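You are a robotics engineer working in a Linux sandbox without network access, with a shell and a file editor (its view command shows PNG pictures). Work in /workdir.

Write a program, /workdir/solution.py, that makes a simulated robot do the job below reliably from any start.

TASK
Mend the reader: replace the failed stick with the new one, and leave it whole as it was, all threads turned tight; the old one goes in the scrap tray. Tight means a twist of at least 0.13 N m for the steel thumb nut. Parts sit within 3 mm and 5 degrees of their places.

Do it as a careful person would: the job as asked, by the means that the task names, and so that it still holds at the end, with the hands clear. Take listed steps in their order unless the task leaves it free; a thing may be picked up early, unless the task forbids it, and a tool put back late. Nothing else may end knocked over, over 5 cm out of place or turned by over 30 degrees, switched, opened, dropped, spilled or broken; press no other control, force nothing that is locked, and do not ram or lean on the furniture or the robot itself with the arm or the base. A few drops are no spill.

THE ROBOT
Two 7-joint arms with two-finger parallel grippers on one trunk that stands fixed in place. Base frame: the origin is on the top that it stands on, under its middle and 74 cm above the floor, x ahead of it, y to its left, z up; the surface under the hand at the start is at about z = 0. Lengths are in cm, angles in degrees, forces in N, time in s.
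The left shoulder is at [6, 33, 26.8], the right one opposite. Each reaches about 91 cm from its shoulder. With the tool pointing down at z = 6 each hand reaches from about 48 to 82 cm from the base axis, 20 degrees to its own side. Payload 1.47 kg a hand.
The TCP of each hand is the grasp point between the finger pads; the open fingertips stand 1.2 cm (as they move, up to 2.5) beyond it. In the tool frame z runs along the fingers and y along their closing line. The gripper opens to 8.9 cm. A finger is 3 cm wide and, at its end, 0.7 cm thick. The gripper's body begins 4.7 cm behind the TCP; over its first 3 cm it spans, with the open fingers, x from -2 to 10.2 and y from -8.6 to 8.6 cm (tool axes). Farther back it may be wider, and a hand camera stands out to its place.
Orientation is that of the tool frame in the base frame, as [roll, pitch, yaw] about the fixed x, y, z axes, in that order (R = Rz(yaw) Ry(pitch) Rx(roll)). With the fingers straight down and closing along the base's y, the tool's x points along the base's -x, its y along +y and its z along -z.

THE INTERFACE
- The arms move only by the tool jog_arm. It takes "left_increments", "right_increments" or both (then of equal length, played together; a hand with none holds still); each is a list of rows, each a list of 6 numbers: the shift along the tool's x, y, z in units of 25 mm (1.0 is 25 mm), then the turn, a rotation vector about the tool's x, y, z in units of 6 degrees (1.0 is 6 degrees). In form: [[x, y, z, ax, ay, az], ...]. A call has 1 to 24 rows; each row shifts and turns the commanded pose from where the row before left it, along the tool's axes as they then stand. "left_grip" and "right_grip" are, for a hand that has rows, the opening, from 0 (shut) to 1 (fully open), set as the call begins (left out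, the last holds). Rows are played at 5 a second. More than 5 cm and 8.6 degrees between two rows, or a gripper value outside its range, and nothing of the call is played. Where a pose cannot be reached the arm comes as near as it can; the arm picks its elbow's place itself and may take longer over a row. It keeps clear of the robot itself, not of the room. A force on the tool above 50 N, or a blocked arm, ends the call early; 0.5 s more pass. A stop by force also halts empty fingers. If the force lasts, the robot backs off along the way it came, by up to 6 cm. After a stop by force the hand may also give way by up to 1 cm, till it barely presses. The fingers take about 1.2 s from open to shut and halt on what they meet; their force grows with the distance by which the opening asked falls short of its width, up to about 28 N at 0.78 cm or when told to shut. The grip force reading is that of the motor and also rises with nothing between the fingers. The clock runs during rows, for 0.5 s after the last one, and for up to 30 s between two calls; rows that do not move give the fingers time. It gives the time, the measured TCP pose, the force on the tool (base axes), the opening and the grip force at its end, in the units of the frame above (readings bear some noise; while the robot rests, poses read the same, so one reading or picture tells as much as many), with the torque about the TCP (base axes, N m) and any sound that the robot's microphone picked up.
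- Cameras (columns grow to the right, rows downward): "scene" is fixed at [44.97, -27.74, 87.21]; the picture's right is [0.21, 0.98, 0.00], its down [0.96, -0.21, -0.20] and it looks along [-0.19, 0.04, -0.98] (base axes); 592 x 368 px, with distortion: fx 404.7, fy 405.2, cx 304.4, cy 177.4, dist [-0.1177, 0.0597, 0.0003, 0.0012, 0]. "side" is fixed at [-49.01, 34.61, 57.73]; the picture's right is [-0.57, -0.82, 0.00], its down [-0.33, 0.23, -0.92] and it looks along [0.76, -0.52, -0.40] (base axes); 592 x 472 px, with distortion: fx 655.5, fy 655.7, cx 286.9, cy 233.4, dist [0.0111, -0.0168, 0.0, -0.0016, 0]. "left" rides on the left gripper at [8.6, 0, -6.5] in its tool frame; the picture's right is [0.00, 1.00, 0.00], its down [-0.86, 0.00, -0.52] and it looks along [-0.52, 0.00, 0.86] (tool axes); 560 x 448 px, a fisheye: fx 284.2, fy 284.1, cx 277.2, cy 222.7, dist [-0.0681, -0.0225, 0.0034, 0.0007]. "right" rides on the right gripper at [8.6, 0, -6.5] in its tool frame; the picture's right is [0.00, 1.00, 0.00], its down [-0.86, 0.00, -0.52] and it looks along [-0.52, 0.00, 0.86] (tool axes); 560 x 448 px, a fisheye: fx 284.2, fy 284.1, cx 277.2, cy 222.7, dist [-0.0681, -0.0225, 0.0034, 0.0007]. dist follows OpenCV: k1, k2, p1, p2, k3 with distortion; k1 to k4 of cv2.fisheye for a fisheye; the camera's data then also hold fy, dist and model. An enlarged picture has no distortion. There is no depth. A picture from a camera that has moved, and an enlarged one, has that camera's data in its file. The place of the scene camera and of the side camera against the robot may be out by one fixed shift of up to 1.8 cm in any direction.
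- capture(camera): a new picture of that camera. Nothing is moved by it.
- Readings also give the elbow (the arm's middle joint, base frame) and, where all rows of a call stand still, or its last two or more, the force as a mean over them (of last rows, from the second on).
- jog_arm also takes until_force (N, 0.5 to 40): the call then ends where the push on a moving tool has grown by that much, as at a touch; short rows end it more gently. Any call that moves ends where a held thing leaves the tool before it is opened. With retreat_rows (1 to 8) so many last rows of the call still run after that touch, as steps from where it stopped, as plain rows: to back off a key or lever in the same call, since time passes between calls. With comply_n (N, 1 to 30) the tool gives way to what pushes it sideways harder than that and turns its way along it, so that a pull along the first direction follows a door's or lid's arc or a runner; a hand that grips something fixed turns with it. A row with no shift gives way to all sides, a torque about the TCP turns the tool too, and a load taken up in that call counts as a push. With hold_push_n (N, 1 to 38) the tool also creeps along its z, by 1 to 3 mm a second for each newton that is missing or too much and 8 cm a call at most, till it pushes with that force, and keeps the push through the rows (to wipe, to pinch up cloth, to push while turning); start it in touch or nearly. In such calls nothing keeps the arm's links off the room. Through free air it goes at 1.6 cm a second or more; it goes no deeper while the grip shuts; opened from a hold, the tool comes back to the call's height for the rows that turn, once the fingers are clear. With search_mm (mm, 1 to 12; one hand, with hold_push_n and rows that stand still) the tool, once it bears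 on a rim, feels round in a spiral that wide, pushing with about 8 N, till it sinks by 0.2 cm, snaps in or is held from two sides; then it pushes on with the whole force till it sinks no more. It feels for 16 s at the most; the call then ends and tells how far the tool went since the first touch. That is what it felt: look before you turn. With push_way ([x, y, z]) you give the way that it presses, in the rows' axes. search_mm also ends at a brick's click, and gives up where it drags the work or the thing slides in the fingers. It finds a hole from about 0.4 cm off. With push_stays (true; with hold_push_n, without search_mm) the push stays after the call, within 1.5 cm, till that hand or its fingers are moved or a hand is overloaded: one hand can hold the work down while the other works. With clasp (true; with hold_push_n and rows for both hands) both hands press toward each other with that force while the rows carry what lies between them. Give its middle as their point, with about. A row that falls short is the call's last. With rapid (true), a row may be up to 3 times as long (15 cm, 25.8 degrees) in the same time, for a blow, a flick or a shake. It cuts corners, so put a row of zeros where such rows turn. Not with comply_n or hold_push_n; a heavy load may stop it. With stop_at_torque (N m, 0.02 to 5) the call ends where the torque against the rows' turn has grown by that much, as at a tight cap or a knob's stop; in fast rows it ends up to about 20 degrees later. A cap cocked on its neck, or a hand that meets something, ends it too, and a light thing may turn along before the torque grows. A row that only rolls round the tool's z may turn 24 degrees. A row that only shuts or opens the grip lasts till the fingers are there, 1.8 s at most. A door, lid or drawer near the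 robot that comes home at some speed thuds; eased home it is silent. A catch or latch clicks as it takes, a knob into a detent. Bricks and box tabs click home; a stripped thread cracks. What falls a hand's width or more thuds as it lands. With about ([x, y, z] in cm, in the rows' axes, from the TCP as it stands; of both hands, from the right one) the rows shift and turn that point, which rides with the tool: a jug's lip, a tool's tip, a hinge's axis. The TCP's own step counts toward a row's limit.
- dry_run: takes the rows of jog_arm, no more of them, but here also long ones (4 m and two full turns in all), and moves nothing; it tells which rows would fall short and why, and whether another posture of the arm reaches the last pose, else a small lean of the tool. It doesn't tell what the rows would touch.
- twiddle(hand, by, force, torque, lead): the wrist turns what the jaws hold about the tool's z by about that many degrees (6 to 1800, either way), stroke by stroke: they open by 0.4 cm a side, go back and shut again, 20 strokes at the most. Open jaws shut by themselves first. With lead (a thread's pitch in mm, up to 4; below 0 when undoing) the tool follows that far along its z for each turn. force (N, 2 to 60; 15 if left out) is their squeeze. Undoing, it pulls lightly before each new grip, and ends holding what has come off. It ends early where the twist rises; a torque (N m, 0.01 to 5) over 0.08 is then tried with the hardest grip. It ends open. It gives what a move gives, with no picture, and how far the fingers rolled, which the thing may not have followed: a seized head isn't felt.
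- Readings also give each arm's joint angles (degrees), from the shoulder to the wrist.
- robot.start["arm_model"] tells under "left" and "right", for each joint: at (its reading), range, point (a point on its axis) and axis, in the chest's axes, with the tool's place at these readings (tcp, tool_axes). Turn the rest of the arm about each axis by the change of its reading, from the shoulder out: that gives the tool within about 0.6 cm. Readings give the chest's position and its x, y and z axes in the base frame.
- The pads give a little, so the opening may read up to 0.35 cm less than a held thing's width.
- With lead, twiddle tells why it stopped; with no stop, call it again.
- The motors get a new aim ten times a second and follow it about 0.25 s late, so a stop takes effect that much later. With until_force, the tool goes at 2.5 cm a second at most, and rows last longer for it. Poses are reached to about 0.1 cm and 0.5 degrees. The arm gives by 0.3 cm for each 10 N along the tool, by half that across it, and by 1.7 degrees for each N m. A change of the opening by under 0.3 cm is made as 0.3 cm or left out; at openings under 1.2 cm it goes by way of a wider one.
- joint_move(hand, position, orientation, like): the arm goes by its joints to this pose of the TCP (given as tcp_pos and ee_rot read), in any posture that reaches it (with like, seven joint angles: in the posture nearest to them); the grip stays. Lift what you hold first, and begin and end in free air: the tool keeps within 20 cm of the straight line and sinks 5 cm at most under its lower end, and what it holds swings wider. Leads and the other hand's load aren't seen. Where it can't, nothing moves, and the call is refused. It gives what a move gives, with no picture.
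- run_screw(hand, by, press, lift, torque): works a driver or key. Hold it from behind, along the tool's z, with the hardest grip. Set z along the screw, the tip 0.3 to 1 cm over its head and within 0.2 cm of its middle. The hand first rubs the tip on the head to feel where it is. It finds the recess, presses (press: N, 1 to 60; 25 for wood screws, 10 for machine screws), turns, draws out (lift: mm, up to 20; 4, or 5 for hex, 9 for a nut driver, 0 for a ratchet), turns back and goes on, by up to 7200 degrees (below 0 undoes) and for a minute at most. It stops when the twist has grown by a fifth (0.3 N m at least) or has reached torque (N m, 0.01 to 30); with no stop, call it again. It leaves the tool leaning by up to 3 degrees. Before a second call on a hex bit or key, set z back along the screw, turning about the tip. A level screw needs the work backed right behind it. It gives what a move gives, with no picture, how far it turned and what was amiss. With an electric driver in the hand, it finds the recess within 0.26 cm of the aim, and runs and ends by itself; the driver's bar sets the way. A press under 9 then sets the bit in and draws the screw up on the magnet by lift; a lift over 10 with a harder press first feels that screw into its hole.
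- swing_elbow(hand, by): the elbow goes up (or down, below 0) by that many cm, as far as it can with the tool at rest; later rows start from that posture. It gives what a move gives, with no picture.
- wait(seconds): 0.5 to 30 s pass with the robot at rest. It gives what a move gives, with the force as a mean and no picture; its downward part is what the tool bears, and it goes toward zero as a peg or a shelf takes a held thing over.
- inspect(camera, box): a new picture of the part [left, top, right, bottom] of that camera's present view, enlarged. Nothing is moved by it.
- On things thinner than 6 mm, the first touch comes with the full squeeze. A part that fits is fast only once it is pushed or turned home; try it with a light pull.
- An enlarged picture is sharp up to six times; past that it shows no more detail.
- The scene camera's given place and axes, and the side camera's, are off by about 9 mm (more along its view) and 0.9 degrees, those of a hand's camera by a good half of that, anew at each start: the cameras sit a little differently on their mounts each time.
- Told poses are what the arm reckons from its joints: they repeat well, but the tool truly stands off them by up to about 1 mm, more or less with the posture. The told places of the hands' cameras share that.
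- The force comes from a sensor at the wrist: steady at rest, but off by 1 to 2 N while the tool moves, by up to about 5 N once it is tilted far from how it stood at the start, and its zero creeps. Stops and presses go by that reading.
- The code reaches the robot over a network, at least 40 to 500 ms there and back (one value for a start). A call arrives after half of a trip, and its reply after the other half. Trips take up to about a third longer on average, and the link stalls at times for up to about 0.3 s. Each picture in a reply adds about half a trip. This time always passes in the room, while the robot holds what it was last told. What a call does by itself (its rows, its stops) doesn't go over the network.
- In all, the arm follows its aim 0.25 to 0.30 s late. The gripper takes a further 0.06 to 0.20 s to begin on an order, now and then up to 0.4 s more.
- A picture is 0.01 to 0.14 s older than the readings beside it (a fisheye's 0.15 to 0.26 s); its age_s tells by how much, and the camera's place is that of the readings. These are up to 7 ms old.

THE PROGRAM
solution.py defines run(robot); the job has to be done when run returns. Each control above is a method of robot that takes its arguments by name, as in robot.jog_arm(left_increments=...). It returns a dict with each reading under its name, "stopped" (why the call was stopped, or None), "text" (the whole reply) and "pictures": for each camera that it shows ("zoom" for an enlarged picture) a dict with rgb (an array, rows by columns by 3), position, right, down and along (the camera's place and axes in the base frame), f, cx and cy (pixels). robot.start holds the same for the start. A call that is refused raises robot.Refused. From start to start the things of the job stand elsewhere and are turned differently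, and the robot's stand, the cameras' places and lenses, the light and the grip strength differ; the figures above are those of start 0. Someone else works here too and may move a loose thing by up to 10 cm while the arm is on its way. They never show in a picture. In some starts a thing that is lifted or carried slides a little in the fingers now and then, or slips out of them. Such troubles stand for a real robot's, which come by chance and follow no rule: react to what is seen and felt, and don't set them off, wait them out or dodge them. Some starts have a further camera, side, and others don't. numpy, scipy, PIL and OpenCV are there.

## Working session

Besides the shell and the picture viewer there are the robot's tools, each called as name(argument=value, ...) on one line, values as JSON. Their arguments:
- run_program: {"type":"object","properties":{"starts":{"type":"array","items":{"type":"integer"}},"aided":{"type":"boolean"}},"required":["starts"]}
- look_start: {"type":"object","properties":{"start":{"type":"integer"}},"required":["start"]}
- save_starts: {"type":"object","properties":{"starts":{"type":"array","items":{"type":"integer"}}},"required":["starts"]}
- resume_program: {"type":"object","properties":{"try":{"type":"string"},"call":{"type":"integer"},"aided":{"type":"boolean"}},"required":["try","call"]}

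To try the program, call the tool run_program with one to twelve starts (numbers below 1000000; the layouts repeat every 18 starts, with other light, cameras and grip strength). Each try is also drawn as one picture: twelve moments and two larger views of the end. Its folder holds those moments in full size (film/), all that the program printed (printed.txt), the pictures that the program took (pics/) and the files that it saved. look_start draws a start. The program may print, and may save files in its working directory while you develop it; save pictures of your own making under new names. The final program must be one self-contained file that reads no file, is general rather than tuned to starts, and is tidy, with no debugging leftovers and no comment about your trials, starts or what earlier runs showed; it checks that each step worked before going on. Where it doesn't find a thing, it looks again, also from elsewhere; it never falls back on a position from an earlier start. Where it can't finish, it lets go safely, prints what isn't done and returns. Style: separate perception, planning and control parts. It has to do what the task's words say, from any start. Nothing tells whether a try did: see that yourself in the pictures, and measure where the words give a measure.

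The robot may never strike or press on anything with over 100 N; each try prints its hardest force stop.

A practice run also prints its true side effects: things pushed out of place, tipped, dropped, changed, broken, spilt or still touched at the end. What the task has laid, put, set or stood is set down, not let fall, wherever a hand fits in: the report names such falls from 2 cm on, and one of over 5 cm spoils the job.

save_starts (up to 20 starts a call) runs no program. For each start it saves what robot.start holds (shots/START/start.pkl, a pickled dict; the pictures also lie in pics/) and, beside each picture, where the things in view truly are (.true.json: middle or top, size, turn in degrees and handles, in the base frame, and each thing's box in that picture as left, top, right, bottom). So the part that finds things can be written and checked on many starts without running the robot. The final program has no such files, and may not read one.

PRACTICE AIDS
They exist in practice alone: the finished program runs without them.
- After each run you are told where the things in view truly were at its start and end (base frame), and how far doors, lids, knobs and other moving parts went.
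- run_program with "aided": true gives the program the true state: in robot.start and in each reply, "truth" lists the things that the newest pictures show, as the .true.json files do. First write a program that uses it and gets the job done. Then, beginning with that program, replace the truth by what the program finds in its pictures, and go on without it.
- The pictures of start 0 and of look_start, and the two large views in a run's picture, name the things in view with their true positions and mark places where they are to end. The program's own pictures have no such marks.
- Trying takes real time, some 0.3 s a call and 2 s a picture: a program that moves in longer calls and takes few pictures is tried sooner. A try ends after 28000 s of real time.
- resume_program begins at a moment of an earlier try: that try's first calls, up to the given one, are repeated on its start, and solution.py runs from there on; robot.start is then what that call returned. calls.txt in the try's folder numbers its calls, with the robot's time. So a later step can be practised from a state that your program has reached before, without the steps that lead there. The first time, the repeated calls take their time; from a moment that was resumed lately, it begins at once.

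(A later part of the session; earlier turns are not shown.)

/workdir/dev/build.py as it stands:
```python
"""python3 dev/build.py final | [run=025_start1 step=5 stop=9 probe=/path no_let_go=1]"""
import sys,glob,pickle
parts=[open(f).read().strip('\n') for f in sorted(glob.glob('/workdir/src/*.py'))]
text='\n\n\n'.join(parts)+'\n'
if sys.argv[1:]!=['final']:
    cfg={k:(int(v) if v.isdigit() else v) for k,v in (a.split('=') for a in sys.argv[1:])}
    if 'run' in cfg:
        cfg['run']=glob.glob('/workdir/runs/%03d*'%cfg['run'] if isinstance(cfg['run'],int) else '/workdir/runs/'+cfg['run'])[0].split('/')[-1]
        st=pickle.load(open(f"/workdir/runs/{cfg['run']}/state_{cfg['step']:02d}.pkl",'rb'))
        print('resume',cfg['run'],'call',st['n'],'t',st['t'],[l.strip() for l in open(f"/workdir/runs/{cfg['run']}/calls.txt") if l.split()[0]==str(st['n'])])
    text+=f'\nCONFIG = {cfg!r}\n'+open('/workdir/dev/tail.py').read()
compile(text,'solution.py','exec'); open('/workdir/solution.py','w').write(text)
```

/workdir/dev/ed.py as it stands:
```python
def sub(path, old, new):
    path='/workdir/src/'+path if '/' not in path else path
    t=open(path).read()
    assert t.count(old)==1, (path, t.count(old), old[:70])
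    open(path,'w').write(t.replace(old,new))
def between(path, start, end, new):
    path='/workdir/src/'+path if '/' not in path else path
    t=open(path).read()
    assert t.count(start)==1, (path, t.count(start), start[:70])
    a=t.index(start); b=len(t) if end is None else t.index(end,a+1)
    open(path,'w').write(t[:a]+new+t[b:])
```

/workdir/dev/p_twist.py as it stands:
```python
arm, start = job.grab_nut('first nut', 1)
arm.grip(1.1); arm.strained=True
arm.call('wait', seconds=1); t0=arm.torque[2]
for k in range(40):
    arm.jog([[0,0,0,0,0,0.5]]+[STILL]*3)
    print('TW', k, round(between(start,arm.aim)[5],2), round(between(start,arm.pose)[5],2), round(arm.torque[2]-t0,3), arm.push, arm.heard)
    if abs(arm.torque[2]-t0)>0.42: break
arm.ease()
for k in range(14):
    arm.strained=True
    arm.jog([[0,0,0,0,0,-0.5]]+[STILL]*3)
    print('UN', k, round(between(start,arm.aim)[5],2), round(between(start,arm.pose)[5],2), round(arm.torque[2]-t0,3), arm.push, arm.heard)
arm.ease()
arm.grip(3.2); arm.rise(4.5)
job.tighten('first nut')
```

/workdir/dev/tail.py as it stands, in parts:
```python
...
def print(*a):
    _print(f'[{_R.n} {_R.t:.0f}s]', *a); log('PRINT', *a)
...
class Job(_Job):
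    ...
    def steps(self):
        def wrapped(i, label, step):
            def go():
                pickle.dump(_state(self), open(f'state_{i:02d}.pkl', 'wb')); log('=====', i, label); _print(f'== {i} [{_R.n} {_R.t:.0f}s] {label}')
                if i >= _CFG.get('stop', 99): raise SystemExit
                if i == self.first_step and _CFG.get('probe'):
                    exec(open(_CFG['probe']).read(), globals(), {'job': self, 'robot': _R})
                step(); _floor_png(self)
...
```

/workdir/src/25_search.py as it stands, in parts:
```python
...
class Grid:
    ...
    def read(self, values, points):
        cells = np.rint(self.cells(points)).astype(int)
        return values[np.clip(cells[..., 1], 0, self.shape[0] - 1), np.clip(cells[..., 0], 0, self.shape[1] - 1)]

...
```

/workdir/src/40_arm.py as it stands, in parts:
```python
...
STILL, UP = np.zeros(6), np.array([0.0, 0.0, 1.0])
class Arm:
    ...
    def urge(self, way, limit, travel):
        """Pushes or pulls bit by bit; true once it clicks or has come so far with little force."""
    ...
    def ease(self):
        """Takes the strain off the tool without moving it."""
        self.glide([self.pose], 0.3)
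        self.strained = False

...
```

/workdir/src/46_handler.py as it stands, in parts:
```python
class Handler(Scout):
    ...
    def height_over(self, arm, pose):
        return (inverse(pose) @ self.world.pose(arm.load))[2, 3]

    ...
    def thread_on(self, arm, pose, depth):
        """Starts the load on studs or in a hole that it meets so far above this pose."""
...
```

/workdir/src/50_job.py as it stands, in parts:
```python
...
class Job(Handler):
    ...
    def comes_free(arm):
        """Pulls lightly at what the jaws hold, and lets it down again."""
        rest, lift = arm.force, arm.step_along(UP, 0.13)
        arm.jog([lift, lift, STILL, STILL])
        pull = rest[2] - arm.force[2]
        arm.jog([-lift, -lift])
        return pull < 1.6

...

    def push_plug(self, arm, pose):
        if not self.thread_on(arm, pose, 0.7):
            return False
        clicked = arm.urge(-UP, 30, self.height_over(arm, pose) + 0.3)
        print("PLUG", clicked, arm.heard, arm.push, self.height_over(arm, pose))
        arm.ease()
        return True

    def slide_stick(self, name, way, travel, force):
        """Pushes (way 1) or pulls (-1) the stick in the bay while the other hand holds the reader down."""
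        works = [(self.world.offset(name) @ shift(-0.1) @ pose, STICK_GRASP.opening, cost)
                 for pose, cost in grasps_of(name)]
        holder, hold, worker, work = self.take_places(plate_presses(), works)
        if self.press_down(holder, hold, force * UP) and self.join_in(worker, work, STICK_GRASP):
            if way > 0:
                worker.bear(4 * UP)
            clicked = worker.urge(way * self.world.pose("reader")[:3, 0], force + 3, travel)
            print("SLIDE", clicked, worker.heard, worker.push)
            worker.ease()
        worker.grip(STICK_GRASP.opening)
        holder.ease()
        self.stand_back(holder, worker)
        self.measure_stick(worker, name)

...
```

```bash
cd /workdir; cat dev/ed.py; python3 - <<'E'
exec(open('/workdir/dev/ed.py').read())
between('src/50_job.py','    def push_plug(self, arm, pose):','    def slide_stick','''    def push_plug(self, arm, pose):
        """Pushes the plug until it clicks; without a click it has to withstand a light pull."""
        if not self.thread_on(arm, pose, 0.7):
            return False
        arm.urge(-UP, 38, self.height_over(arm, pose) + 0.5)
        clicked = bool(arm.heard)
        print("PLUG", clicked, arm.heard, arm.push, self.height_over(arm, pose))
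        arm.ease()
        return clicked or not self.comes_free(arm)

''')
sub('dev/tail.py',"if i == self.first_step and _CFG.get('probe'):","if i == _CFG.get('probe_step', self.first_step) and _CFG.get('probe') and os.getcwd().endswith(str(_CFG.get('probe_start', ''))):")
E
grep -n "def push_plug" -A14 src/50_job.py; python3 dev/build.py probe=/workdir/dev/p_twist.py probe_step=18 probe_start=20; python3 dev/undefined.py
```

```text
def sub(path, old, new):
    path='/workdir/src/'+path if '/' not in path else path
    t=open(path).read()
    assert t.count(old)==1, (path, t.count(old), old[:70])
    open(path,'w').write(t.replace(old,new))
def between(path, start, end, new):
    path='/workdir/src/'+path if '/' not in path else path
    t=open(path).read()
    assert t.count(start)==1, (path, t.count(start), start[:70])
    a=t.index(start); b=len(t) if end is None else t.index(end,a+1)
    open(path,'w').write(t[:a]+new+t[b:])
237:    def push_plug(self, arm, pose):
238-        """Pushes the plug until it clicks; without a click it has to withstand a light pull."""
239-        if not self.thread_on(arm, pose, 0.7):
240-            return False
241-        arm.urge(-UP, 38, self.height_over(arm, pose) + 0.5)
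242-        clicked = bool(arm.heard)
243-        print("PLUG", clicked, arm.heard, arm.push, self.height_over(arm, pose))
244-        arm.ease()
245-        return clicked or not self.comes_free(arm)
246-
247-    def slide_stick(self, name, way, travel, force):
248-        """Pushes (way 1) or pulls (-1) the stick in the bay while the other hand holds the reader down."""
249-        works = [(self.world.offset(name) @ shift(-0.1) @ pose, STICK_GRASP.opening, cost)
250-                 for pose, cost in grasps_of(name)]
251-        holder, hold, worker, work = self.take_places(plate_presses(), works)
undefined {}
attrs set()
unused ['lean_of']
long lines [1214, 1224]
```

run_program(starts=[20,21,22,23], aided=true)

```text
start 20: the program ran to its end; ended at 1852 s after 951 calls; force stops 0; side effects: none; picture: runs/031_start20/film.png
truly, at the start (base frame, cm): reader base middle [29.4, -1.4, 2.0], turned -131.0 degrees; heat sink middle [29.4, -1.4, 3.1], turned -131.0 degrees; fan hood middle [29.4, -1.4, 3.8], turned -131.0 degrees; new stick middle [13.7, -14.3, 0.4], turned 26.0 degrees; steel thumb nut middle [34.6, 4.6, 3.5], turned -131.0 degrees; steel thumb nut middle [24.2, -7.5, 3.5], turned -131.0 degrees; scrap tray top [30.0, -23.3, 0.4], turned -90.0 degrees; reader leaflet middle [59.4, -4.2, 13.3], turned -83.0 degrees; side panel middle [42.1, 26.7, 5.8], turned -90.0 degrees; side panel middle [38.5, 26.7, 5.8], turned -90.0 degrees; side panel holder middle [40.0, 26.7, 0.8], turned -90.0 degrees; red thumb nut middle [28.5, 18.2, 0.6], turned -90.0 degrees; red thumb nut middle [28.5, 23.7, 0.6], turned -90.0 degrees; scrap tray middle [30.0, -23.3, 1.1], turned -90.0 degrees; backup cell middle [19.5, 19.2,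 2.5], turned -90.0 degrees; red thumb nut middle [28.5, 29.2, 0.6], turned -90.0 degrees
truly, at the end (base frame, cm): reader base middle [29.3, -1.4, 2.0], turned -132.0 degrees; heat sink middle [29.4, -1.4, 3.1], turned -133.0 degrees; fan hood middle [29.3, -1.4, 3.8], turned -132.0 degrees; new stick middle [29.1, -1.6, 1.8], turned -42.0 degrees; steel thumb nut middle [34.7, 4.5, 3.5], turned 4.0 degrees; steel thumb nut middle [23.9, -7.3, 3.5], turned -120.0 degrees; failed stick middle [30.0, -23.2, 0.8], turned -1.0 degrees; scrap tray top [30.0, -23.3, 0.4], turned -90.0 degrees
47.23]
[893 1720s] TIGHTEN 21 None [ 0.01 -0.01  0.01] [ 0.03 -0.04 -0.03 -0.12  0.04 46.93]
[895 1724s] TIGHTEN 22 None [0.02 0.04 0.01] [ 0.02 -0.07  0.01 -0.22  0.   47.13]
[897 1728s] TIGHTEN 23 None [0.09 0.08 0.01] [ 0.01 -0.07  0.04 -0.07  0.18 47.03]
[899 1732s] TIGHTEN 24 None [0.06 0.05 0.  ] [ 0.03 -0.08  0.05  0.02  0.22 47.23]
[901 1736s] TIGHTEN 25 None [ 0.08  0.05 -0.02] [-0.02 -0.02  0.07 -0.07  0.18 47.23]
[903 1740s] TIGHTEN 26 None [ 0.    0.05 -0.04] [ 0.03  0.01  0.03 -0.26  0.1  47.13]
[905 1744s] TIGHTEN 27 None [ 0.05  0.08 -0.03] [ 0.05  0.05  0.03 -0.11  0.27 47.03]
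[907 1747s] TIGHTEN 28 None [ 0.05  0.03 -0.03] [ 0.05  0.04  0.06 -0.21  0.23 46.83]
[909 1750s] TIGHTEN 29 None [ 0.01  0.05 -0.01] [ 0.05  0.04 -0.02 -0.3   0.19 47.03]
[911 1754s] TIGHTEN 30 None [ 0.05  0.08 -0.03] [ 0.02 -0.01  0.01 -0.02  0.31 47.03]
[913 1758s] TIGHTEN 31 None [0.05 0.04 0.03] [ 0.03 -0.01  0.04 -0.21  0.23 47.13]
[915 1762s] TIGHTEN 32 None [ 0.    0.03 -0.03] [ 0.04 -0.    0.06 -0.3   0.19 47.13]
[917 1767s] TIGHTEN 33 None [ 0.03  0.09 -0.03] [ 0.05 -0.01  0.07 -0.11  0.27 47.23]
[919 1771s] TIGHTEN 34 None [ 0.07  0.1  -0.02] [ 0.01  0.09  0.03  0.12  0.26 47.13]
[921 1775s] TIGHTEN 35 None [ 0.06  0.   -0.02] [ 0.01  0.08  0.05 -0.11  0.27 46.93]
[923 1780s] TIGHTEN 36 None [ 0.05  0.04 -0.02] [ 0.02  0.08  0.07 -0.21  0.23 46.83]
[925 1786s] TIGHTEN 37 None [0.03 0.05 0.  ] [ 0.03  0.08  0.06 -0.3   0.19 47.03]
[927 1791s] TIGHTEN 38 None [ 0.05  0.05 -0.02] [ 0.05  0.07  0.05 -0.07  0.18 47.33]
[929 1797s] TIGHTEN 39 None [-0.01  0.03  0.  ] [ 0.03  0.06  0.07 -0.17  0.14 47.33]
[931 1802s] TIGHTEN 40 None [0.09 0.04 0.  ] [ 0.04  0.04  0.02 -0.26  0.1  46.93]
[933 1808s] TIGHTEN 41 None [0.02 0.03 0.01] [ 0.03  0.05 -0.01 -0.03  0.08 47.03]
[935 1813s] TIGHTEN 42 None [0.06 0.02 0.01] [ 0.02  0.03  0.02 -0.12  0.04 47.13]
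[937 1819s] TIGHTEN 43 None [0.   0.05 0.01] [ 0.03  0.03  0.05 -0.22  0.   47.13]
[939 1824s] TIGHTEN 44 None [-0.1  -0.01 -0.02] [ 0.03  0.03  0.07 -0.11  0.27 47.13]
[941 1831s] TIGHTEN 45 None [0.12 0.04 0.15] [ 0.06  0.06  0.1  -0.21  0.23 47.13]
[943 1835s] TIGHTEN 46 stopped in row 4 (right hand): the torque grew by the amount asked; the commanded pose is now the measured one [ 0.04  0.02 -0.16] [ 0.03  0.05  0.05 -0.14  0.19  4.73]
[947 1838s] CONFIRM second nut True [ 0.    0.01 -0.    0.   -0.03 -0.  ]
== 20 [947 1838s] check the work
[951 1851s] The reader is mended.
END calls 951 sim 1851 real 2111 cpu 62

start 21: the program ran to its end; ended at 998 s after 586 calls; force stops 0; side effects: none; picture: runs/031_start21/film.png
truly, at the start (base frame, cm): reader base middle [25.8, 5.0, 2.0], turned -93.0 degrees; heat sink middle [25.8, 5.0, 3.1], turned -93.0 degrees; fan hood middle [25.8, 5.0, 3.8], turned -93.0 degrees; new stick middle [22.4, -21.6, 0.4], turned 33.0 degrees; retaining plug middle [26.0, 9.2, 1.8], turned -93.0 degrees; steel thumb nut middle [26.2, 13.0, 3.5], turned -93.0 degrees; steel thumb nut middle [25.4, -3.0, 3.5], turned -93.0 degrees; failed stick middle [25.8, 4.7, 1.8], turned -3.0 degrees; scrap tray top [10.8, -18.5, 0.4], turned -55.0 degrees; side panel middle [42.1, 26.7, 5.8], turned -90.0 degrees; side panel middle [38.5, 26.7, 5.8], turned -90.0 degrees; reader leaflet middle [59.9, 3.1, 13.3], turned -86.0 degrees; side panel holder middle [40.0, 26.7, 0.8], turned -90.0 degrees; red thumb nut middle [28.5, 18.2, 0.6], turned -90.0 degrees; red thumb nut middle [28.5, 23.7, 0.6], turned -90.0 degrees; red thumb nut middle [28.5, 29.2, 0.6], turned -90.0 degrees
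truly, at the end (base frame, cm): reader base middle [25.5, 5.1, 2.0], turned -92.0 degrees; heat sink middle [40.1, 4.7, 0.9], turned -93.0 degrees; fan hood middle [38.6, -17.9, 1.2], turned -108.0 degrees; new stick middle [22.4, -21.6, 0.4], turned 33.0 degrees; retaining plug middle [34.2, -10.3, 1.3], turned 177.0 degrees; steel thumb nut middle [34.2, -10.3, 0.6], turned -2.0 degrees; steel thumb nut middle [25.3, -10.3, 0.6], turned 1.0 degrees; failed stick middle [24.5, 1.2, 2.4], turned -25.0 degrees; scrap tray top [10.8, -18.5, 0.4], turned -55.0 degrees; scrap tray middle [10.8, -18.5, 1.1], turned -55.0 degrees; backup cell middle [19.5, 19.2, 2.5], turned -90.0 degrees; red thumb nut middle [28.5, 18.2, 0.6], turned -90.0 degrees
== 0 [0 0s] find the reader, the new stick and the tray
== 1 [49 82s] undo the first nut
== 2 [158 266s] put the first nut aside
== 3 [175 291s] undo the second nut
== 4 [283 463s] put the second nut aside
== 5 [299 489s] take the hood off
== 6 [315 519s] take the heat sink off
== 7 [331 548s] look into the reader
== 8 [334 551s] pull the plug
[420 718s] CONFIRM plug True [-0.05 -0.   -0.    0.02 -0.   -0.  ]
== 9 [420 718s] draw the old stick from its socket
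[425 721s] STICK [-0.02 -0.05 -0.04 -0.06 -0.31 -0.02]
[447 766s] SLIDE True pop [ 0.2  0.3 -0.3]
[457 781s] STICK [-0.33 -0.05 -0.01  0.   -0.14  0.06]
[479 821s] SLIDE True None [-0.2 -3.  -0.2]
[489 840s] STICK [-0.58 -0.02 -0.02 -0.01 -0.19  0.09]
== 10 [489 840s] put the old stick in the tray
[498 858s] the old stick slipped out of the fingers; looking for it
[584 993s] Could not put the old stick in the tray: the old stick is nowhere to be seen.
[586 998s] Not done: put the old stick in the tray; lay the new stick in; push the new stick home; push the plug in; put the heat sink on; put the hood on; put the first nut on; tighten the first nut; put the second nut on; tighten the second nut; check the work.
END calls 586 sim 998 real 1038 cpu 66

start 22: the program ran to its end; ended at 1747 s after 873 calls; force stops 0; side effects: none; picture: runs/031_start22/film.png
truly, at the start (base frame, cm): reader base middle [30.1, 5.2, 2.0], turned -92.0 degrees; heat sink middle [30.1, 5.2, 3.1], turned -92.0 degrees; fan hood middle [30.1, 5.2, 3.8], turned -92.0 degrees; new stick middle [12.5, -11.9, 0.4], turned -13.0 degrees; steel thumb nut middle [30.3, 13.2, 3.5], turned -92.0 degrees; steel thumb nut middle [29.8, -2.8, 3.5], turned -92.0 degrees; scrap tray top [30.2, -12.1, 0.4], turned 2.0 degrees; side panel middle [42.1, 26.7, 5.8], turned -90.0 degrees; side panel middle [38.5, 26.7, 5.8], turned -90.0 degrees; side panel holder middle [40.0, 26.7, 0.8], turned -90.0 degrees; reader leaflet middle [56.2, -15.0, 13.3], turned -85.0 degrees; scrap tray middle [30.2, -12.1, 1.1], turned 2.0 degrees; red thumb nut middle [28.5, 23.7, 0.6], turned -90.0 degrees; red thumb nut middle [28.5, 18.2, 0.6], turned -90.0 degrees; red thumb nut middle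 [28.5, 29.2, 0.6], turned -90.0 degrees; red thumb nut middle [28.5, 34.7, 0.6], turned -90.0 degrees
truly, at the end (base frame, cm): reader base middle [30.0, 5.2, 2.0], turned -93.0 degrees; heat sink middle [30.1, 5.2, 3.1], turned -93.0 degrees; fan hood middle [30.0, 5.3, 3.8], turned -93.0 degrees; new stick middle [30.0, 4.9, 1.8], turned -3.0 degrees; steel thumb nut middle [30.4, 13.2, 3.5], turned -135.0 degrees; steel thumb nut middle [29.6, -2.8, 3.5], turned 22.0 degrees; failed stick middle [30.6, -12.0, 0.8], turned 92.0 degrees; scrap tray top [30.3, -12.1, 0.4], turned 2.0 degrees
1612s] TIGHTEN 21 None [ 0.04 -0.04  0.01] [ 0.01 -0.05  0.04 -0.26 -0.02 47.21]
[813 1616s] TIGHTEN 22 None [ 0.05 -0.01 -0.02] [ 0.04 -0.01 -0.01 -0.07  0.06 47.21]
[815 1620s] TIGHTEN 23 None [ 0.13 -0.04 -0.01] [-0.02 -0.07  0.03 -0.02  0.2  47.21]
[817 1624s] TIGHTEN 24 None [ 0.08 -0.03 -0.01] [ 0.   -0.06  0.06 -0.12  0.16 47.01]
[819 1627s] TIGHTEN 25 None [-0.02 -0.04 -0.01] [ 0.04 -0.04  0.02 -0.3   0.08 47.11]
[821 1631s] TIGHTEN 26 None [ 0.08 -0.01 -0.01] [ 0.02 -0.06 -0.02 -0.17  0.02 47.21]
[823 1635s] TIGHTEN 27 None [0.01 0.01 0.03] [ 0.01 -0.08  0.01 -0.17  0.02 47.01]
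[825 1639s] TIGHTEN 28 None [0.05 0.03 0.03] [ 0.01 -0.09  0.03 -0.13 -0.07 47.21]
[827 1642s] TIGHTEN 29 None [ 0.03 -0.09  0.03] [ 0.03 -0.04  0.02 -0.13 -0.07 47.01]
[829 1646s] TIGHTEN 30 None [0.02 0.03 0.03] [ 0.   -0.09  0.03 -0.09 -0.17 47.31]
[831 1650s] TIGHTEN 31 None [ 0.11 -0.07 -0.01] [ 0.   -0.09  0.   -0.03 -0.03 46.91]
[833 1653s] TIGHTEN 32 None [-0.01 -0.05  0.01] [-0.02 -0.1   0.01  0.15  0.05 47.31]
[835 1658s] TIGHTEN 33 None [0.05 0.   0.01] [ 0.04 -0.06 -0.03 -0.12  0.16 47.21]
[837 1662s] TIGHTEN 34 None [ 0.06  0.02 -0.02] [ 0.01 -0.08  0.   -0.21  0.12 46.81]
[839 1665s] TIGHTEN 35 None [0.05 0.   0.03] [ 0.05 -0.05  0.05 -0.12  0.16 47.21]
[841 1671s] TIGHTEN 36 None [ 0.05 -0.06  0.02] [ 0.03 -0.03  0.05  0.06  0.01 47.01]
[843 1677s] TIGHTEN 37 None [0.13 0.02 0.01] [ 0.04 -0.03  0.02 -0.17  0.02 47.21]
[845 1683s] TIGHTEN 38 None [ 0.09 -0.05  0.01] [ 0.02 -0.03  0.01 -0.16  0.25 47.01]
[847 1688s] TIGHTEN 39 None [ 0.05 -0.03  0.03] [-0.03 -0.07  0.01 -0.16  0.25 46.91]
[849 1694s] TIGHTEN 40 None [ 0.04 -0.04  0.02] [ 0.   -0.06  0.04 -0.25  0.21 47.01]
[851 1700s] TIGHTEN 41 None [ 0.06 -0.01  0.02] [ 0.02 -0.07  0.02  0.14 -0.18 47.21]
[853 1706s] TIGHTEN 42 None [ 0.05 -0.04  0.03] [ 0.03 -0.05 -0.02 -0.17  0.02 47.31]
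[855 1712s] TIGHTEN 43 None [ 0.06 -0.07  0.03] [-0.   -0.08 -0.01  0.05 -0.22 47.21]
[857 1718s] TIGHTEN 44 None [ 0.02 -0.01 -0.01] [ 0.02 -0.05  0.06 -0.02  0.2  47.11]
[859 1723s] TIGHTEN 45 None [ 0.04 -0.1   0.07] [-0.   -0.09  0.02 -0.02  0.2  46.81]
[861 1727s] TIGHTEN 46 stopped in row 4 (right hand): the torque grew by the amount asked; the commanded pose is now the measured one [ 0.09  0.04 -0.15] [ 0.04 -0.05 -0.05 -0.06  0.19  5.31]
[869 1731s] CONFIRM second nut True [-0.02 -0.02 -0.    0.   -0.01 -0.  ]
== 20 [869 1731s] check the work
[873 1747s] The reader is mended.
END calls 873 sim 1747 real 1917 cpu 59

start 23: the program ran to its end; ended at 857 s after 505 calls; force stops 1, the hardest at 50 N; side effects: none; picture: runs/031_start23/film.png
truly, at the start (base frame, cm): reader base middle [21.0, -3.7, 2.0], turned -110.0 degrees; heat sink middle [21.0, -3.7, 3.1], turned -110.0 degrees; fan hood middle [21.0, -3.7, 3.8], turned -110.0 degrees; new stick middle [21.9, -29.5, 0.4], turned -24.0 degrees; steel thumb nut middle [23.7, 3.8, 3.5], turned -110.0 degrees; steel thumb nut middle [18.3, -11.2, 3.5], turned -110.0 degrees; scrap tray top [35.0, -22.6, 0.4], turned -149.0 degrees; side panel middle [47.1, 21.7, 5.8], turned -90.0 degrees; side panel middle [43.5, 21.7, 5.8], turned -90.0 degrees; reader leaflet middle [58.6, -18.4, 13.3], turned -90.0 degrees; red thumb nut middle [33.5, 13.2, 0.6], turned -90.0 degrees; side panel holder middle [45.0, 21.7, 0.8], turned -90.0 degrees; red thumb nut middle [33.5, 18.7, 0.6], turned -90.0 degrees; scrap tray middle [35.0, -22.6, 1.1], turned -149.0 degrees; backup cell middle [24.5, 14.2, 2.5], turned -90.0 degrees; case fan middle [25.5, 20.7, 2.9], turned -90.0 degrees
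truly, at the end (base frame, cm): reader base middle [21.0, -3.7, 2.0], turned -110.0 degrees; heat sink middle [34.0, -4.1, 0.9], turned -109.0 degrees; fan hood middle [47.5, -1.2, 1.2], turned -80.0 degrees; new stick middle [21.9, -29.5, 0.4], turned -24.0 degrees; steel thumb nut middle [7.0, -11.8, 0.6], turned -15.0 degrees; steel thumb nut middle [41.5, -7.3, 0.6], turned -11.0 degrees; failed stick middle [35.2, -22.4, 0.8], turned -59.0 degrees; scrap tray top [35.0, -22.6, 0.4], turned -149.0 degrees; guide comb middle [32.7, 66.7, 3.0], turned -90.0 degrees; raid base middle [31.0, 47.2, 6.7], turned -90.0 degrees; top plate middle [46.5, 47.2, 1.5], turned -90.0 degrees; controller card middle [25.5, 30.9, 4.3], turned -90.0 degrees; red thumb nut middle [33.5, 29.7, 0.6], turned -90.0 degrees; cache module middle [25.5, 27.5, 2.4], turned -90.0 degrees; raid parts holder middle [25.5, 25.7, 0.7], turned -90.0 degrees; dust filter middle [25.5, 24.1, 4.0], turned -90.0 degrees
== 0 [0 0s] find the reader, the new stick and the tray
== 1 [56 101s] undo the first nut
== 2 [166 295s] put the first nut aside
== 3 [182 323s] undo the second nut
== 4 [290 500s] put the second nut aside
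== 5 [306 528s] take the hood off
== 6 [322 558s] take the heat sink off
== 7 [338 587s] look into the reader
== 8 [341 590s] pull the plug
[389 683s] CONFIRM plug True [-0.14 -0.    0.   -0.01 -0.02 -0.  ]
== 9 [389 683s] draw the old stick from its socket
[394 687s] STICK [-0.04 -0.07 -0.09  0.01  0.24  0.06]
[417 732s] SLIDE True pop [ 0.8 -0.9  0.1]
[427 748s] STICK [-0.55 -0.07  0.06  0.01 -0.19  0.02]
== 10 [427 748s] put the old stick in the tray
[455 786s] CONFIRM old stick True [ 0.    0.   -0.01 -0.    0.1  -0.  ]
== 11 [455 786s] lay the new stick in
[503 854s] Could not lay the new stick in: the new stick could not be picked up.
[505 857s] Not done: lay the new stick in; push the new stick home; push the plug in; put the heat sink on; put the hood on; put the first nut on; tighten the first nut; put the second nut on; tighten the second nut; check the work.
END calls 505 sim 857 real 930 cpu 53
```

```bash
cd /workdir; grep -E "TW|UN |CONFIRM|PLUG|SLIDE|STICK|==" runs/031_start20/printed.txt | cut -c1-150; grep -A8 "TIGHTEN 44" runs/031_start20/printed.txt | head -12 | cut -c1-220; grep -B1 -A3 "TIGHTEN 45" runs/031_start22/printed.txt | cut -c1-220
```

```text
== 0 [0 0s] find the reader, the new stick and the tray
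== 1 [48 93s] undo the first nut
== 2 [157 304s] put the first nut aside
== 3 [173 333s] undo the second nut
== 4 [281 532s] put the second nut aside
== 5 [297 563s] take the hood off
== 6 [312 595s] take the heat sink off
== 7 [328 628s] look into the reader
== 8 [331 632s] pull the plug
[372 716s] CONFIRM plug True [ 0.06  0.02 -0.   -0.   -0.   -0.  ]
== 9 [372 716s] draw the old stick from its socket
[377 720s] STICK [ 0.01  0.01 -0.02  0.    0.47  0.01]
[405 788s] SLIDE True pop [1.2 0.6 2.5]
[415 805s] STICK [-0.53 -0.01  0.06  0.   -0.08  0.06]
== 10 [415 805s] put the old stick in the tray
[437 841s] CONFIRM old stick True [-0.02 -0.01  0.   -0.01 -0.1  -0.07]
== 11 [437 841s] lay the new stick in
[458 877s] CONFIRM new stick True [0.71 0.03 0.03 0.01 0.1  0.36]
[475 904s] CONFIRM new stick True [-0.    0.    0.01  0.01  0.03  0.02]
== 12 [475 904s] push the new stick home
[504 970s] SLIDE True snap [2.4 7.  4.3]
[514 987s] STICK [ 0.04  0.02 -0.02  0.01  0.07 -0.03]
== 13 [514 987s] push the plug in
[538 1035s] PLUG True snap [-5.1  7.5 20.5] -0.17386395119982212
[543 1039s] CONFIRM plug True [ 0.03  0.01 -0.    0.02 -0.01  0.  ]
== 14 [543 1039s] put the heat sink on
[560 1074s] CONFIRM heat sink True [-0.   -0.04  0.01  0.   -0.04 -0.26]
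== 15 [560 1074s] put the hood on
[583 1116s] CONFIRM hood True [ 0.    0.01 -0.    0.01 -0.02 -0.09]
== 16 [583 1116s] put the first nut on
[602 1146s] CONFIRM first nut True [ 0.05 -0.02 -0.   -0.   -0.02 -0.  ]
== 17 [602 1146s] tighten the first nut
[733 1421s] CONFIRM first nut True [ 0.02 -0.02 -0.   -0.   -0.    0.  ]
== 18 [733 1421s] put the second nut on
[741 1437s] TW 0 0.56 0.28 0.05 [ 0.4 -0.3  0.2] None
[742 1438s] TW 1 1.06 0.68 0.06 [ 0.9 -0.1  0.3] None
[743 1440s] TW 2 1.56 0.98 -0.02 [0.2 1.1 2.2] None
[744 1442s] TW 3 2.06 1.78 -0.04 [0.2 0.6 0.2] None
[745 1443s] TW 4 2.56 2.08 -0.04 [-0.4  3.9  1.9] None
[746 1445s] TW 5 3.06 2.78 0.04 [-0.4  3.5  1.3] None
[747 1446s] TW 6 3.56 3.08 0.04 [-1.3  2.2  0.4] None
[748 1448s] TW 7 4.06 3.58 0.0 [-2.   2.6  1.6] None
[749 1450s] TW 8 4.56 4.08 -0.03 [-2.2  2.2  0.8] None
[750 1451s] TW 9 5.06 4.78 0.06 [-2.2  1.8  0.2] None
[751 1453s] TW 10 5.56 5.08 -0.03 [-0.1 -0.4 -0.3] None
[752 1455s] TW 11 6.06 5.68 0.01 [-2.   1.3 -0.1] None
[753 1456s] TW 12 6.56 6.08 -0.04 [-2.2  1.6 -0.1] None
[754 1458s] TW 13 7.06 6.68 0.05 [0.  0.7 0.4] None
[755 1460s] TW 14 7.56 7.28 -0.03 [-2.2  2.5  2.5] None
[756 1461s] TW 15 8.06 7.88 -0.02 [-2.1  1.9  0.7] None
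[757 1463s] TW 16 8.56 8.28 -0.12 [-0.1  0.   0. ] None
[758 1465s] TW 17 9.06 8.78 -0.1 [-2.3  2.5  2.1] None
[759 1466s] TW 18 9.56 9.08 -0.09 [-2.1  2.6  1.4] None
[760 1468s] TW 19 10.06 9.69 -0.13 [-0.3  0.8  0.3] None
[761 1470s] TW 20 10.56 10.18 -0.11 [1.6 3.4 1.8] None
[762 1471s] TW 21 11.06 10.88 -0.13 [-1.5  2.9  1.7] None
[763 1473s] TW 22 11.56 11.38 -0.14 [0.1 0.9 0.9] None
[764 1474s] TW 23 12.06 11.88 -0.13 [ 0.7 -0.5 -0.2] None
[765 1476s] TW 24 12.56 12.38 -0.17 [-0.7  3.9  1.8] None
[766 1478s] TW 25 13.06 12.78 -0.14 [-0.4  1.2  0.6] None
[767 1480s] TW 26 13.56 13.28 -0.1 [-2.   1.3  0. ] None
[768 1481s] TW 27 14.06 13.78 -0.16 [-0.5  0.6  0.1] None
[769 1483s] TW 28 14.56 14.28 -0.14 [0.6 0.5 1.2] None
[770 1485s] TW 29 15.06 14.88 -0.17 [-2.1  2.2  2.5] None
[771 1486s] TW 30 15.56 15.38 -0.2 [-0.1  0.1 -0.1] None
[772 1488s] TW 31 16.06 15.98 -0.12 [-1.6  1.3  0. ] None
[773 1490s] TW 32 16.56 16.48 -0.21 [-0.7  0.4  0.6] None
[774 1491s] TW 33 17.06 17.08 -0.12 [ 0.6 -0.2  0.1] None
[775 1493s] TW 34 17.56 17.58 -0.22 [1.4 2.6 0.7] None
[776 1494s] TW 35 18.06 17.68 -0.17 [ 2.3  1.4 -0.1] None
[777 1496s] TW 36 18.56 18.28 -0.22 [0.7 0.8 1.2] None
[778 1498s] TW 37 19.06 18.88 -0.23 [-1.9  2.2  1.9] None
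[779 1499s] TW 38 19.56 19.48 -0.18 [ 0.4 -0.6  0.2] None
[780 1501s] TW 39 20.06 20.08 -0.24 [0.5 0.4 1.5] None
[782 1504s] UN 0 19.58 19.88 -0.24 [ 1.4 -1.3 -0.2] None
[783 1506s] UN 1 19.08 19.28 -0.27 [ 0.2 -0.3  0.3] None
[784 1507s] UN 2 18.58 18.88 -0.22 [ 1.1 -1.3 -0.1] None
[785 1509s] UN 3 18.08 18.28 -0.25 [0.6 0.6 1.3] None
[786 1510s] UN 4 17.58 17.79 -0.29 [0.2 0.5 0. ] None
[787 1512s] UN 5 17.08 17.28 -0.26 [0.5 0.2 1. ] None
[788 1514s] UN 6 16.58 16.68 -0.21 [-1.5  1.5  1.3] None
[789 1516s] UN 7 16.08 16.18 -0.21 [ 0.6 -0.6  0.1] None
[790 1517s] UN 8 15.58 15.58 -0.24 [ 0.  -0.2  0.8] None
[791 1519s] UN 9 15.08 15.18 -0.2 [ 0.9 -0.7  0.2] None
[792 1520s] UN 10 14.58 14.68 -0.22 [ 0.2 -0.6  0. ] None
[793 1522s] UN 11 14.08 14.29 -0.21 [-2.1  2.1  1.7] None
[794 1524s] UN 12 13.58 13.78 -0.22 [ 0.5 -0.9  0.1] None
[795 1525s] UN 13 13.08 13.18 -0.2 [ 1.  -1.2 -0.2] None
[810 1546s] CONFIRM first nut True [ 0.03 -0.02 -0.    0.   -0.    0.  ]
[845 1621s] CONFIRM second nut True [-0.    0.03 -0.    0.   -0.02  0.  ]
== 19 [845 1621s] tighten the second nut
[947 1838s] CONFIRM second nut True [ 0.    0.01 -0.    0.   -0.03 -0.  ]
== 20 [947 1838s] check the work
[697 1343s] TIGHTEN 44 None [ 0.13  0.11 -0.01] [-0.02  0.01  0.04  0.03 -0.08 47.33]
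[699 1349s] TIGHTEN 45 stopped in row 13 (left hand): the torque grew by the amount asked; the commanded pose is now the measured one [ 0.13  0.11 -0.07] [ 0.03  0.08  0.01  0.09  0.04 42.33]
[701 1354s] TIGHTEN 46 stopped in row 5 (left hand): the torque grew by the amount asked; the commanded pose is now the measured one [ 0.13  0.1  -0.16] [ 0.02  0.06  0.02  0.12 -0.14  9.83]
[703 1358s] TIGHTEN 47 stopped in row 5 (left hand): the torque grew by the amount asked; the commanded pose is now the measured one [ 0.18  0.09 -0.15] [ 0.03  0.05  0.03  0.12 -0.14 10.13]
[705 1362s] TIGHTEN 48 stopped in row 5 (left hand): the torque grew by the amount asked; the commanded pose is now the measured one [ 0.14  0.08 -0.11] [ 0.03  0.05  0.04  0.12 -0.14 10.23]
[707 1366s] TIGHTEN 49 stopped in row 5 (left hand): the torque grew by the amount asked; the commanded pose is now the measured one [ 0.11  0.11 -0.18] [ 0.05  0.06  0.06  0.12 -0.14 10.73]
[709 1370s] TIGHTEN 50 stopped in row 5 (left hand): the torque grew by the amount asked; the commanded pose is now the measured one [ 0.15  0.09 -0.19] [ 0.06  0.06  0.06  0.12 -0.14 11.23]
[711 1375s] TIGHTEN 51 stopped in row 5 (left hand): the torque grew by the amount asked; the commanded pose is now the measured one [ 0.13  0.13 -0.16] [ 0.09  0.07  0.08  0.12 -0.14 12.23]
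[713 1380s] TIGHTEN 52 stopped in row 6 (left hand): the torque grew by the amount asked; the commanded pose is now the measured one [ 0.11  0.03 -0.15] [ 0.1   0.07  0.1   0.12 -0.14 12.43]
--
[939 1824s] TIGHTEN 44 None [-0.1  -0.01 -0.02] [ 0.03  0.03  0.07 -0.11  0.27 47.13]
[941 1831s] TIGHTEN 45 None [0.12 0.04 0.15] [ 0.06  0.06  0.1  -0.21  0.23 47.13]
[722 1451s] TIGHTEN 44 None [0.05 0.03 0.02] [-0.13  0.02  0.07  0.28 -0.26 47.05]
[724 1456s] TIGHTEN 45 None [ 0.08 -0.04  0.14] [-0.09  0.06  0.03 -0.08  0.04 46.96]
[726 1461s] TIGHTEN 46 stopped in row 6 (right hand): the torque grew by the amount asked; the commanded pose is now the measured one [ 0.05  0.   -0.12] [-0.03 -0.01  0.05  0.04  0.05 17.25]
[728 1466s] TIGHTEN 47 stopped in row 8 (right hand): the torque grew by the amount asked; the commanded pose is now the measured one [ 0.02 -0.04 -0.2 ] [ 0.01 -0.    0.06  0.22  0.18 17.65]
[730 1470s] TIGHTEN 48 stopped in row 3 (right hand): the torque grew by the amount asked; the commanded pose is now the measured one [ 0.02 -0.05 -0.15] [ 0.05 -0.05  0.1   0.43  0.08  0.85]
--
[857 1718s] TIGHTEN 44 None [ 0.02 -0.01 -0.01] [ 0.02 -0.05  0.06 -0.02  0.2  47.11]
[859 1723s] TIGHTEN 45 None [ 0.04 -0.1   0.07] [-0.   -0.09  0.02 -0.02  0.2  46.81]
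[861 1727s] TIGHTEN 46 stopped in row 4 (right hand): the torque grew by the amount asked; the commanded pose is now the measured one [ 0.09  0.04 -0.15] [ 0.04 -0.05 -0.05 -0.06  0.19  5.31]
[869 1731s] CONFIRM second nut True [-0.02 -0.02 -0.    0.   -0.01 -0.  ]
== 20 [869 1731s] check the work
```

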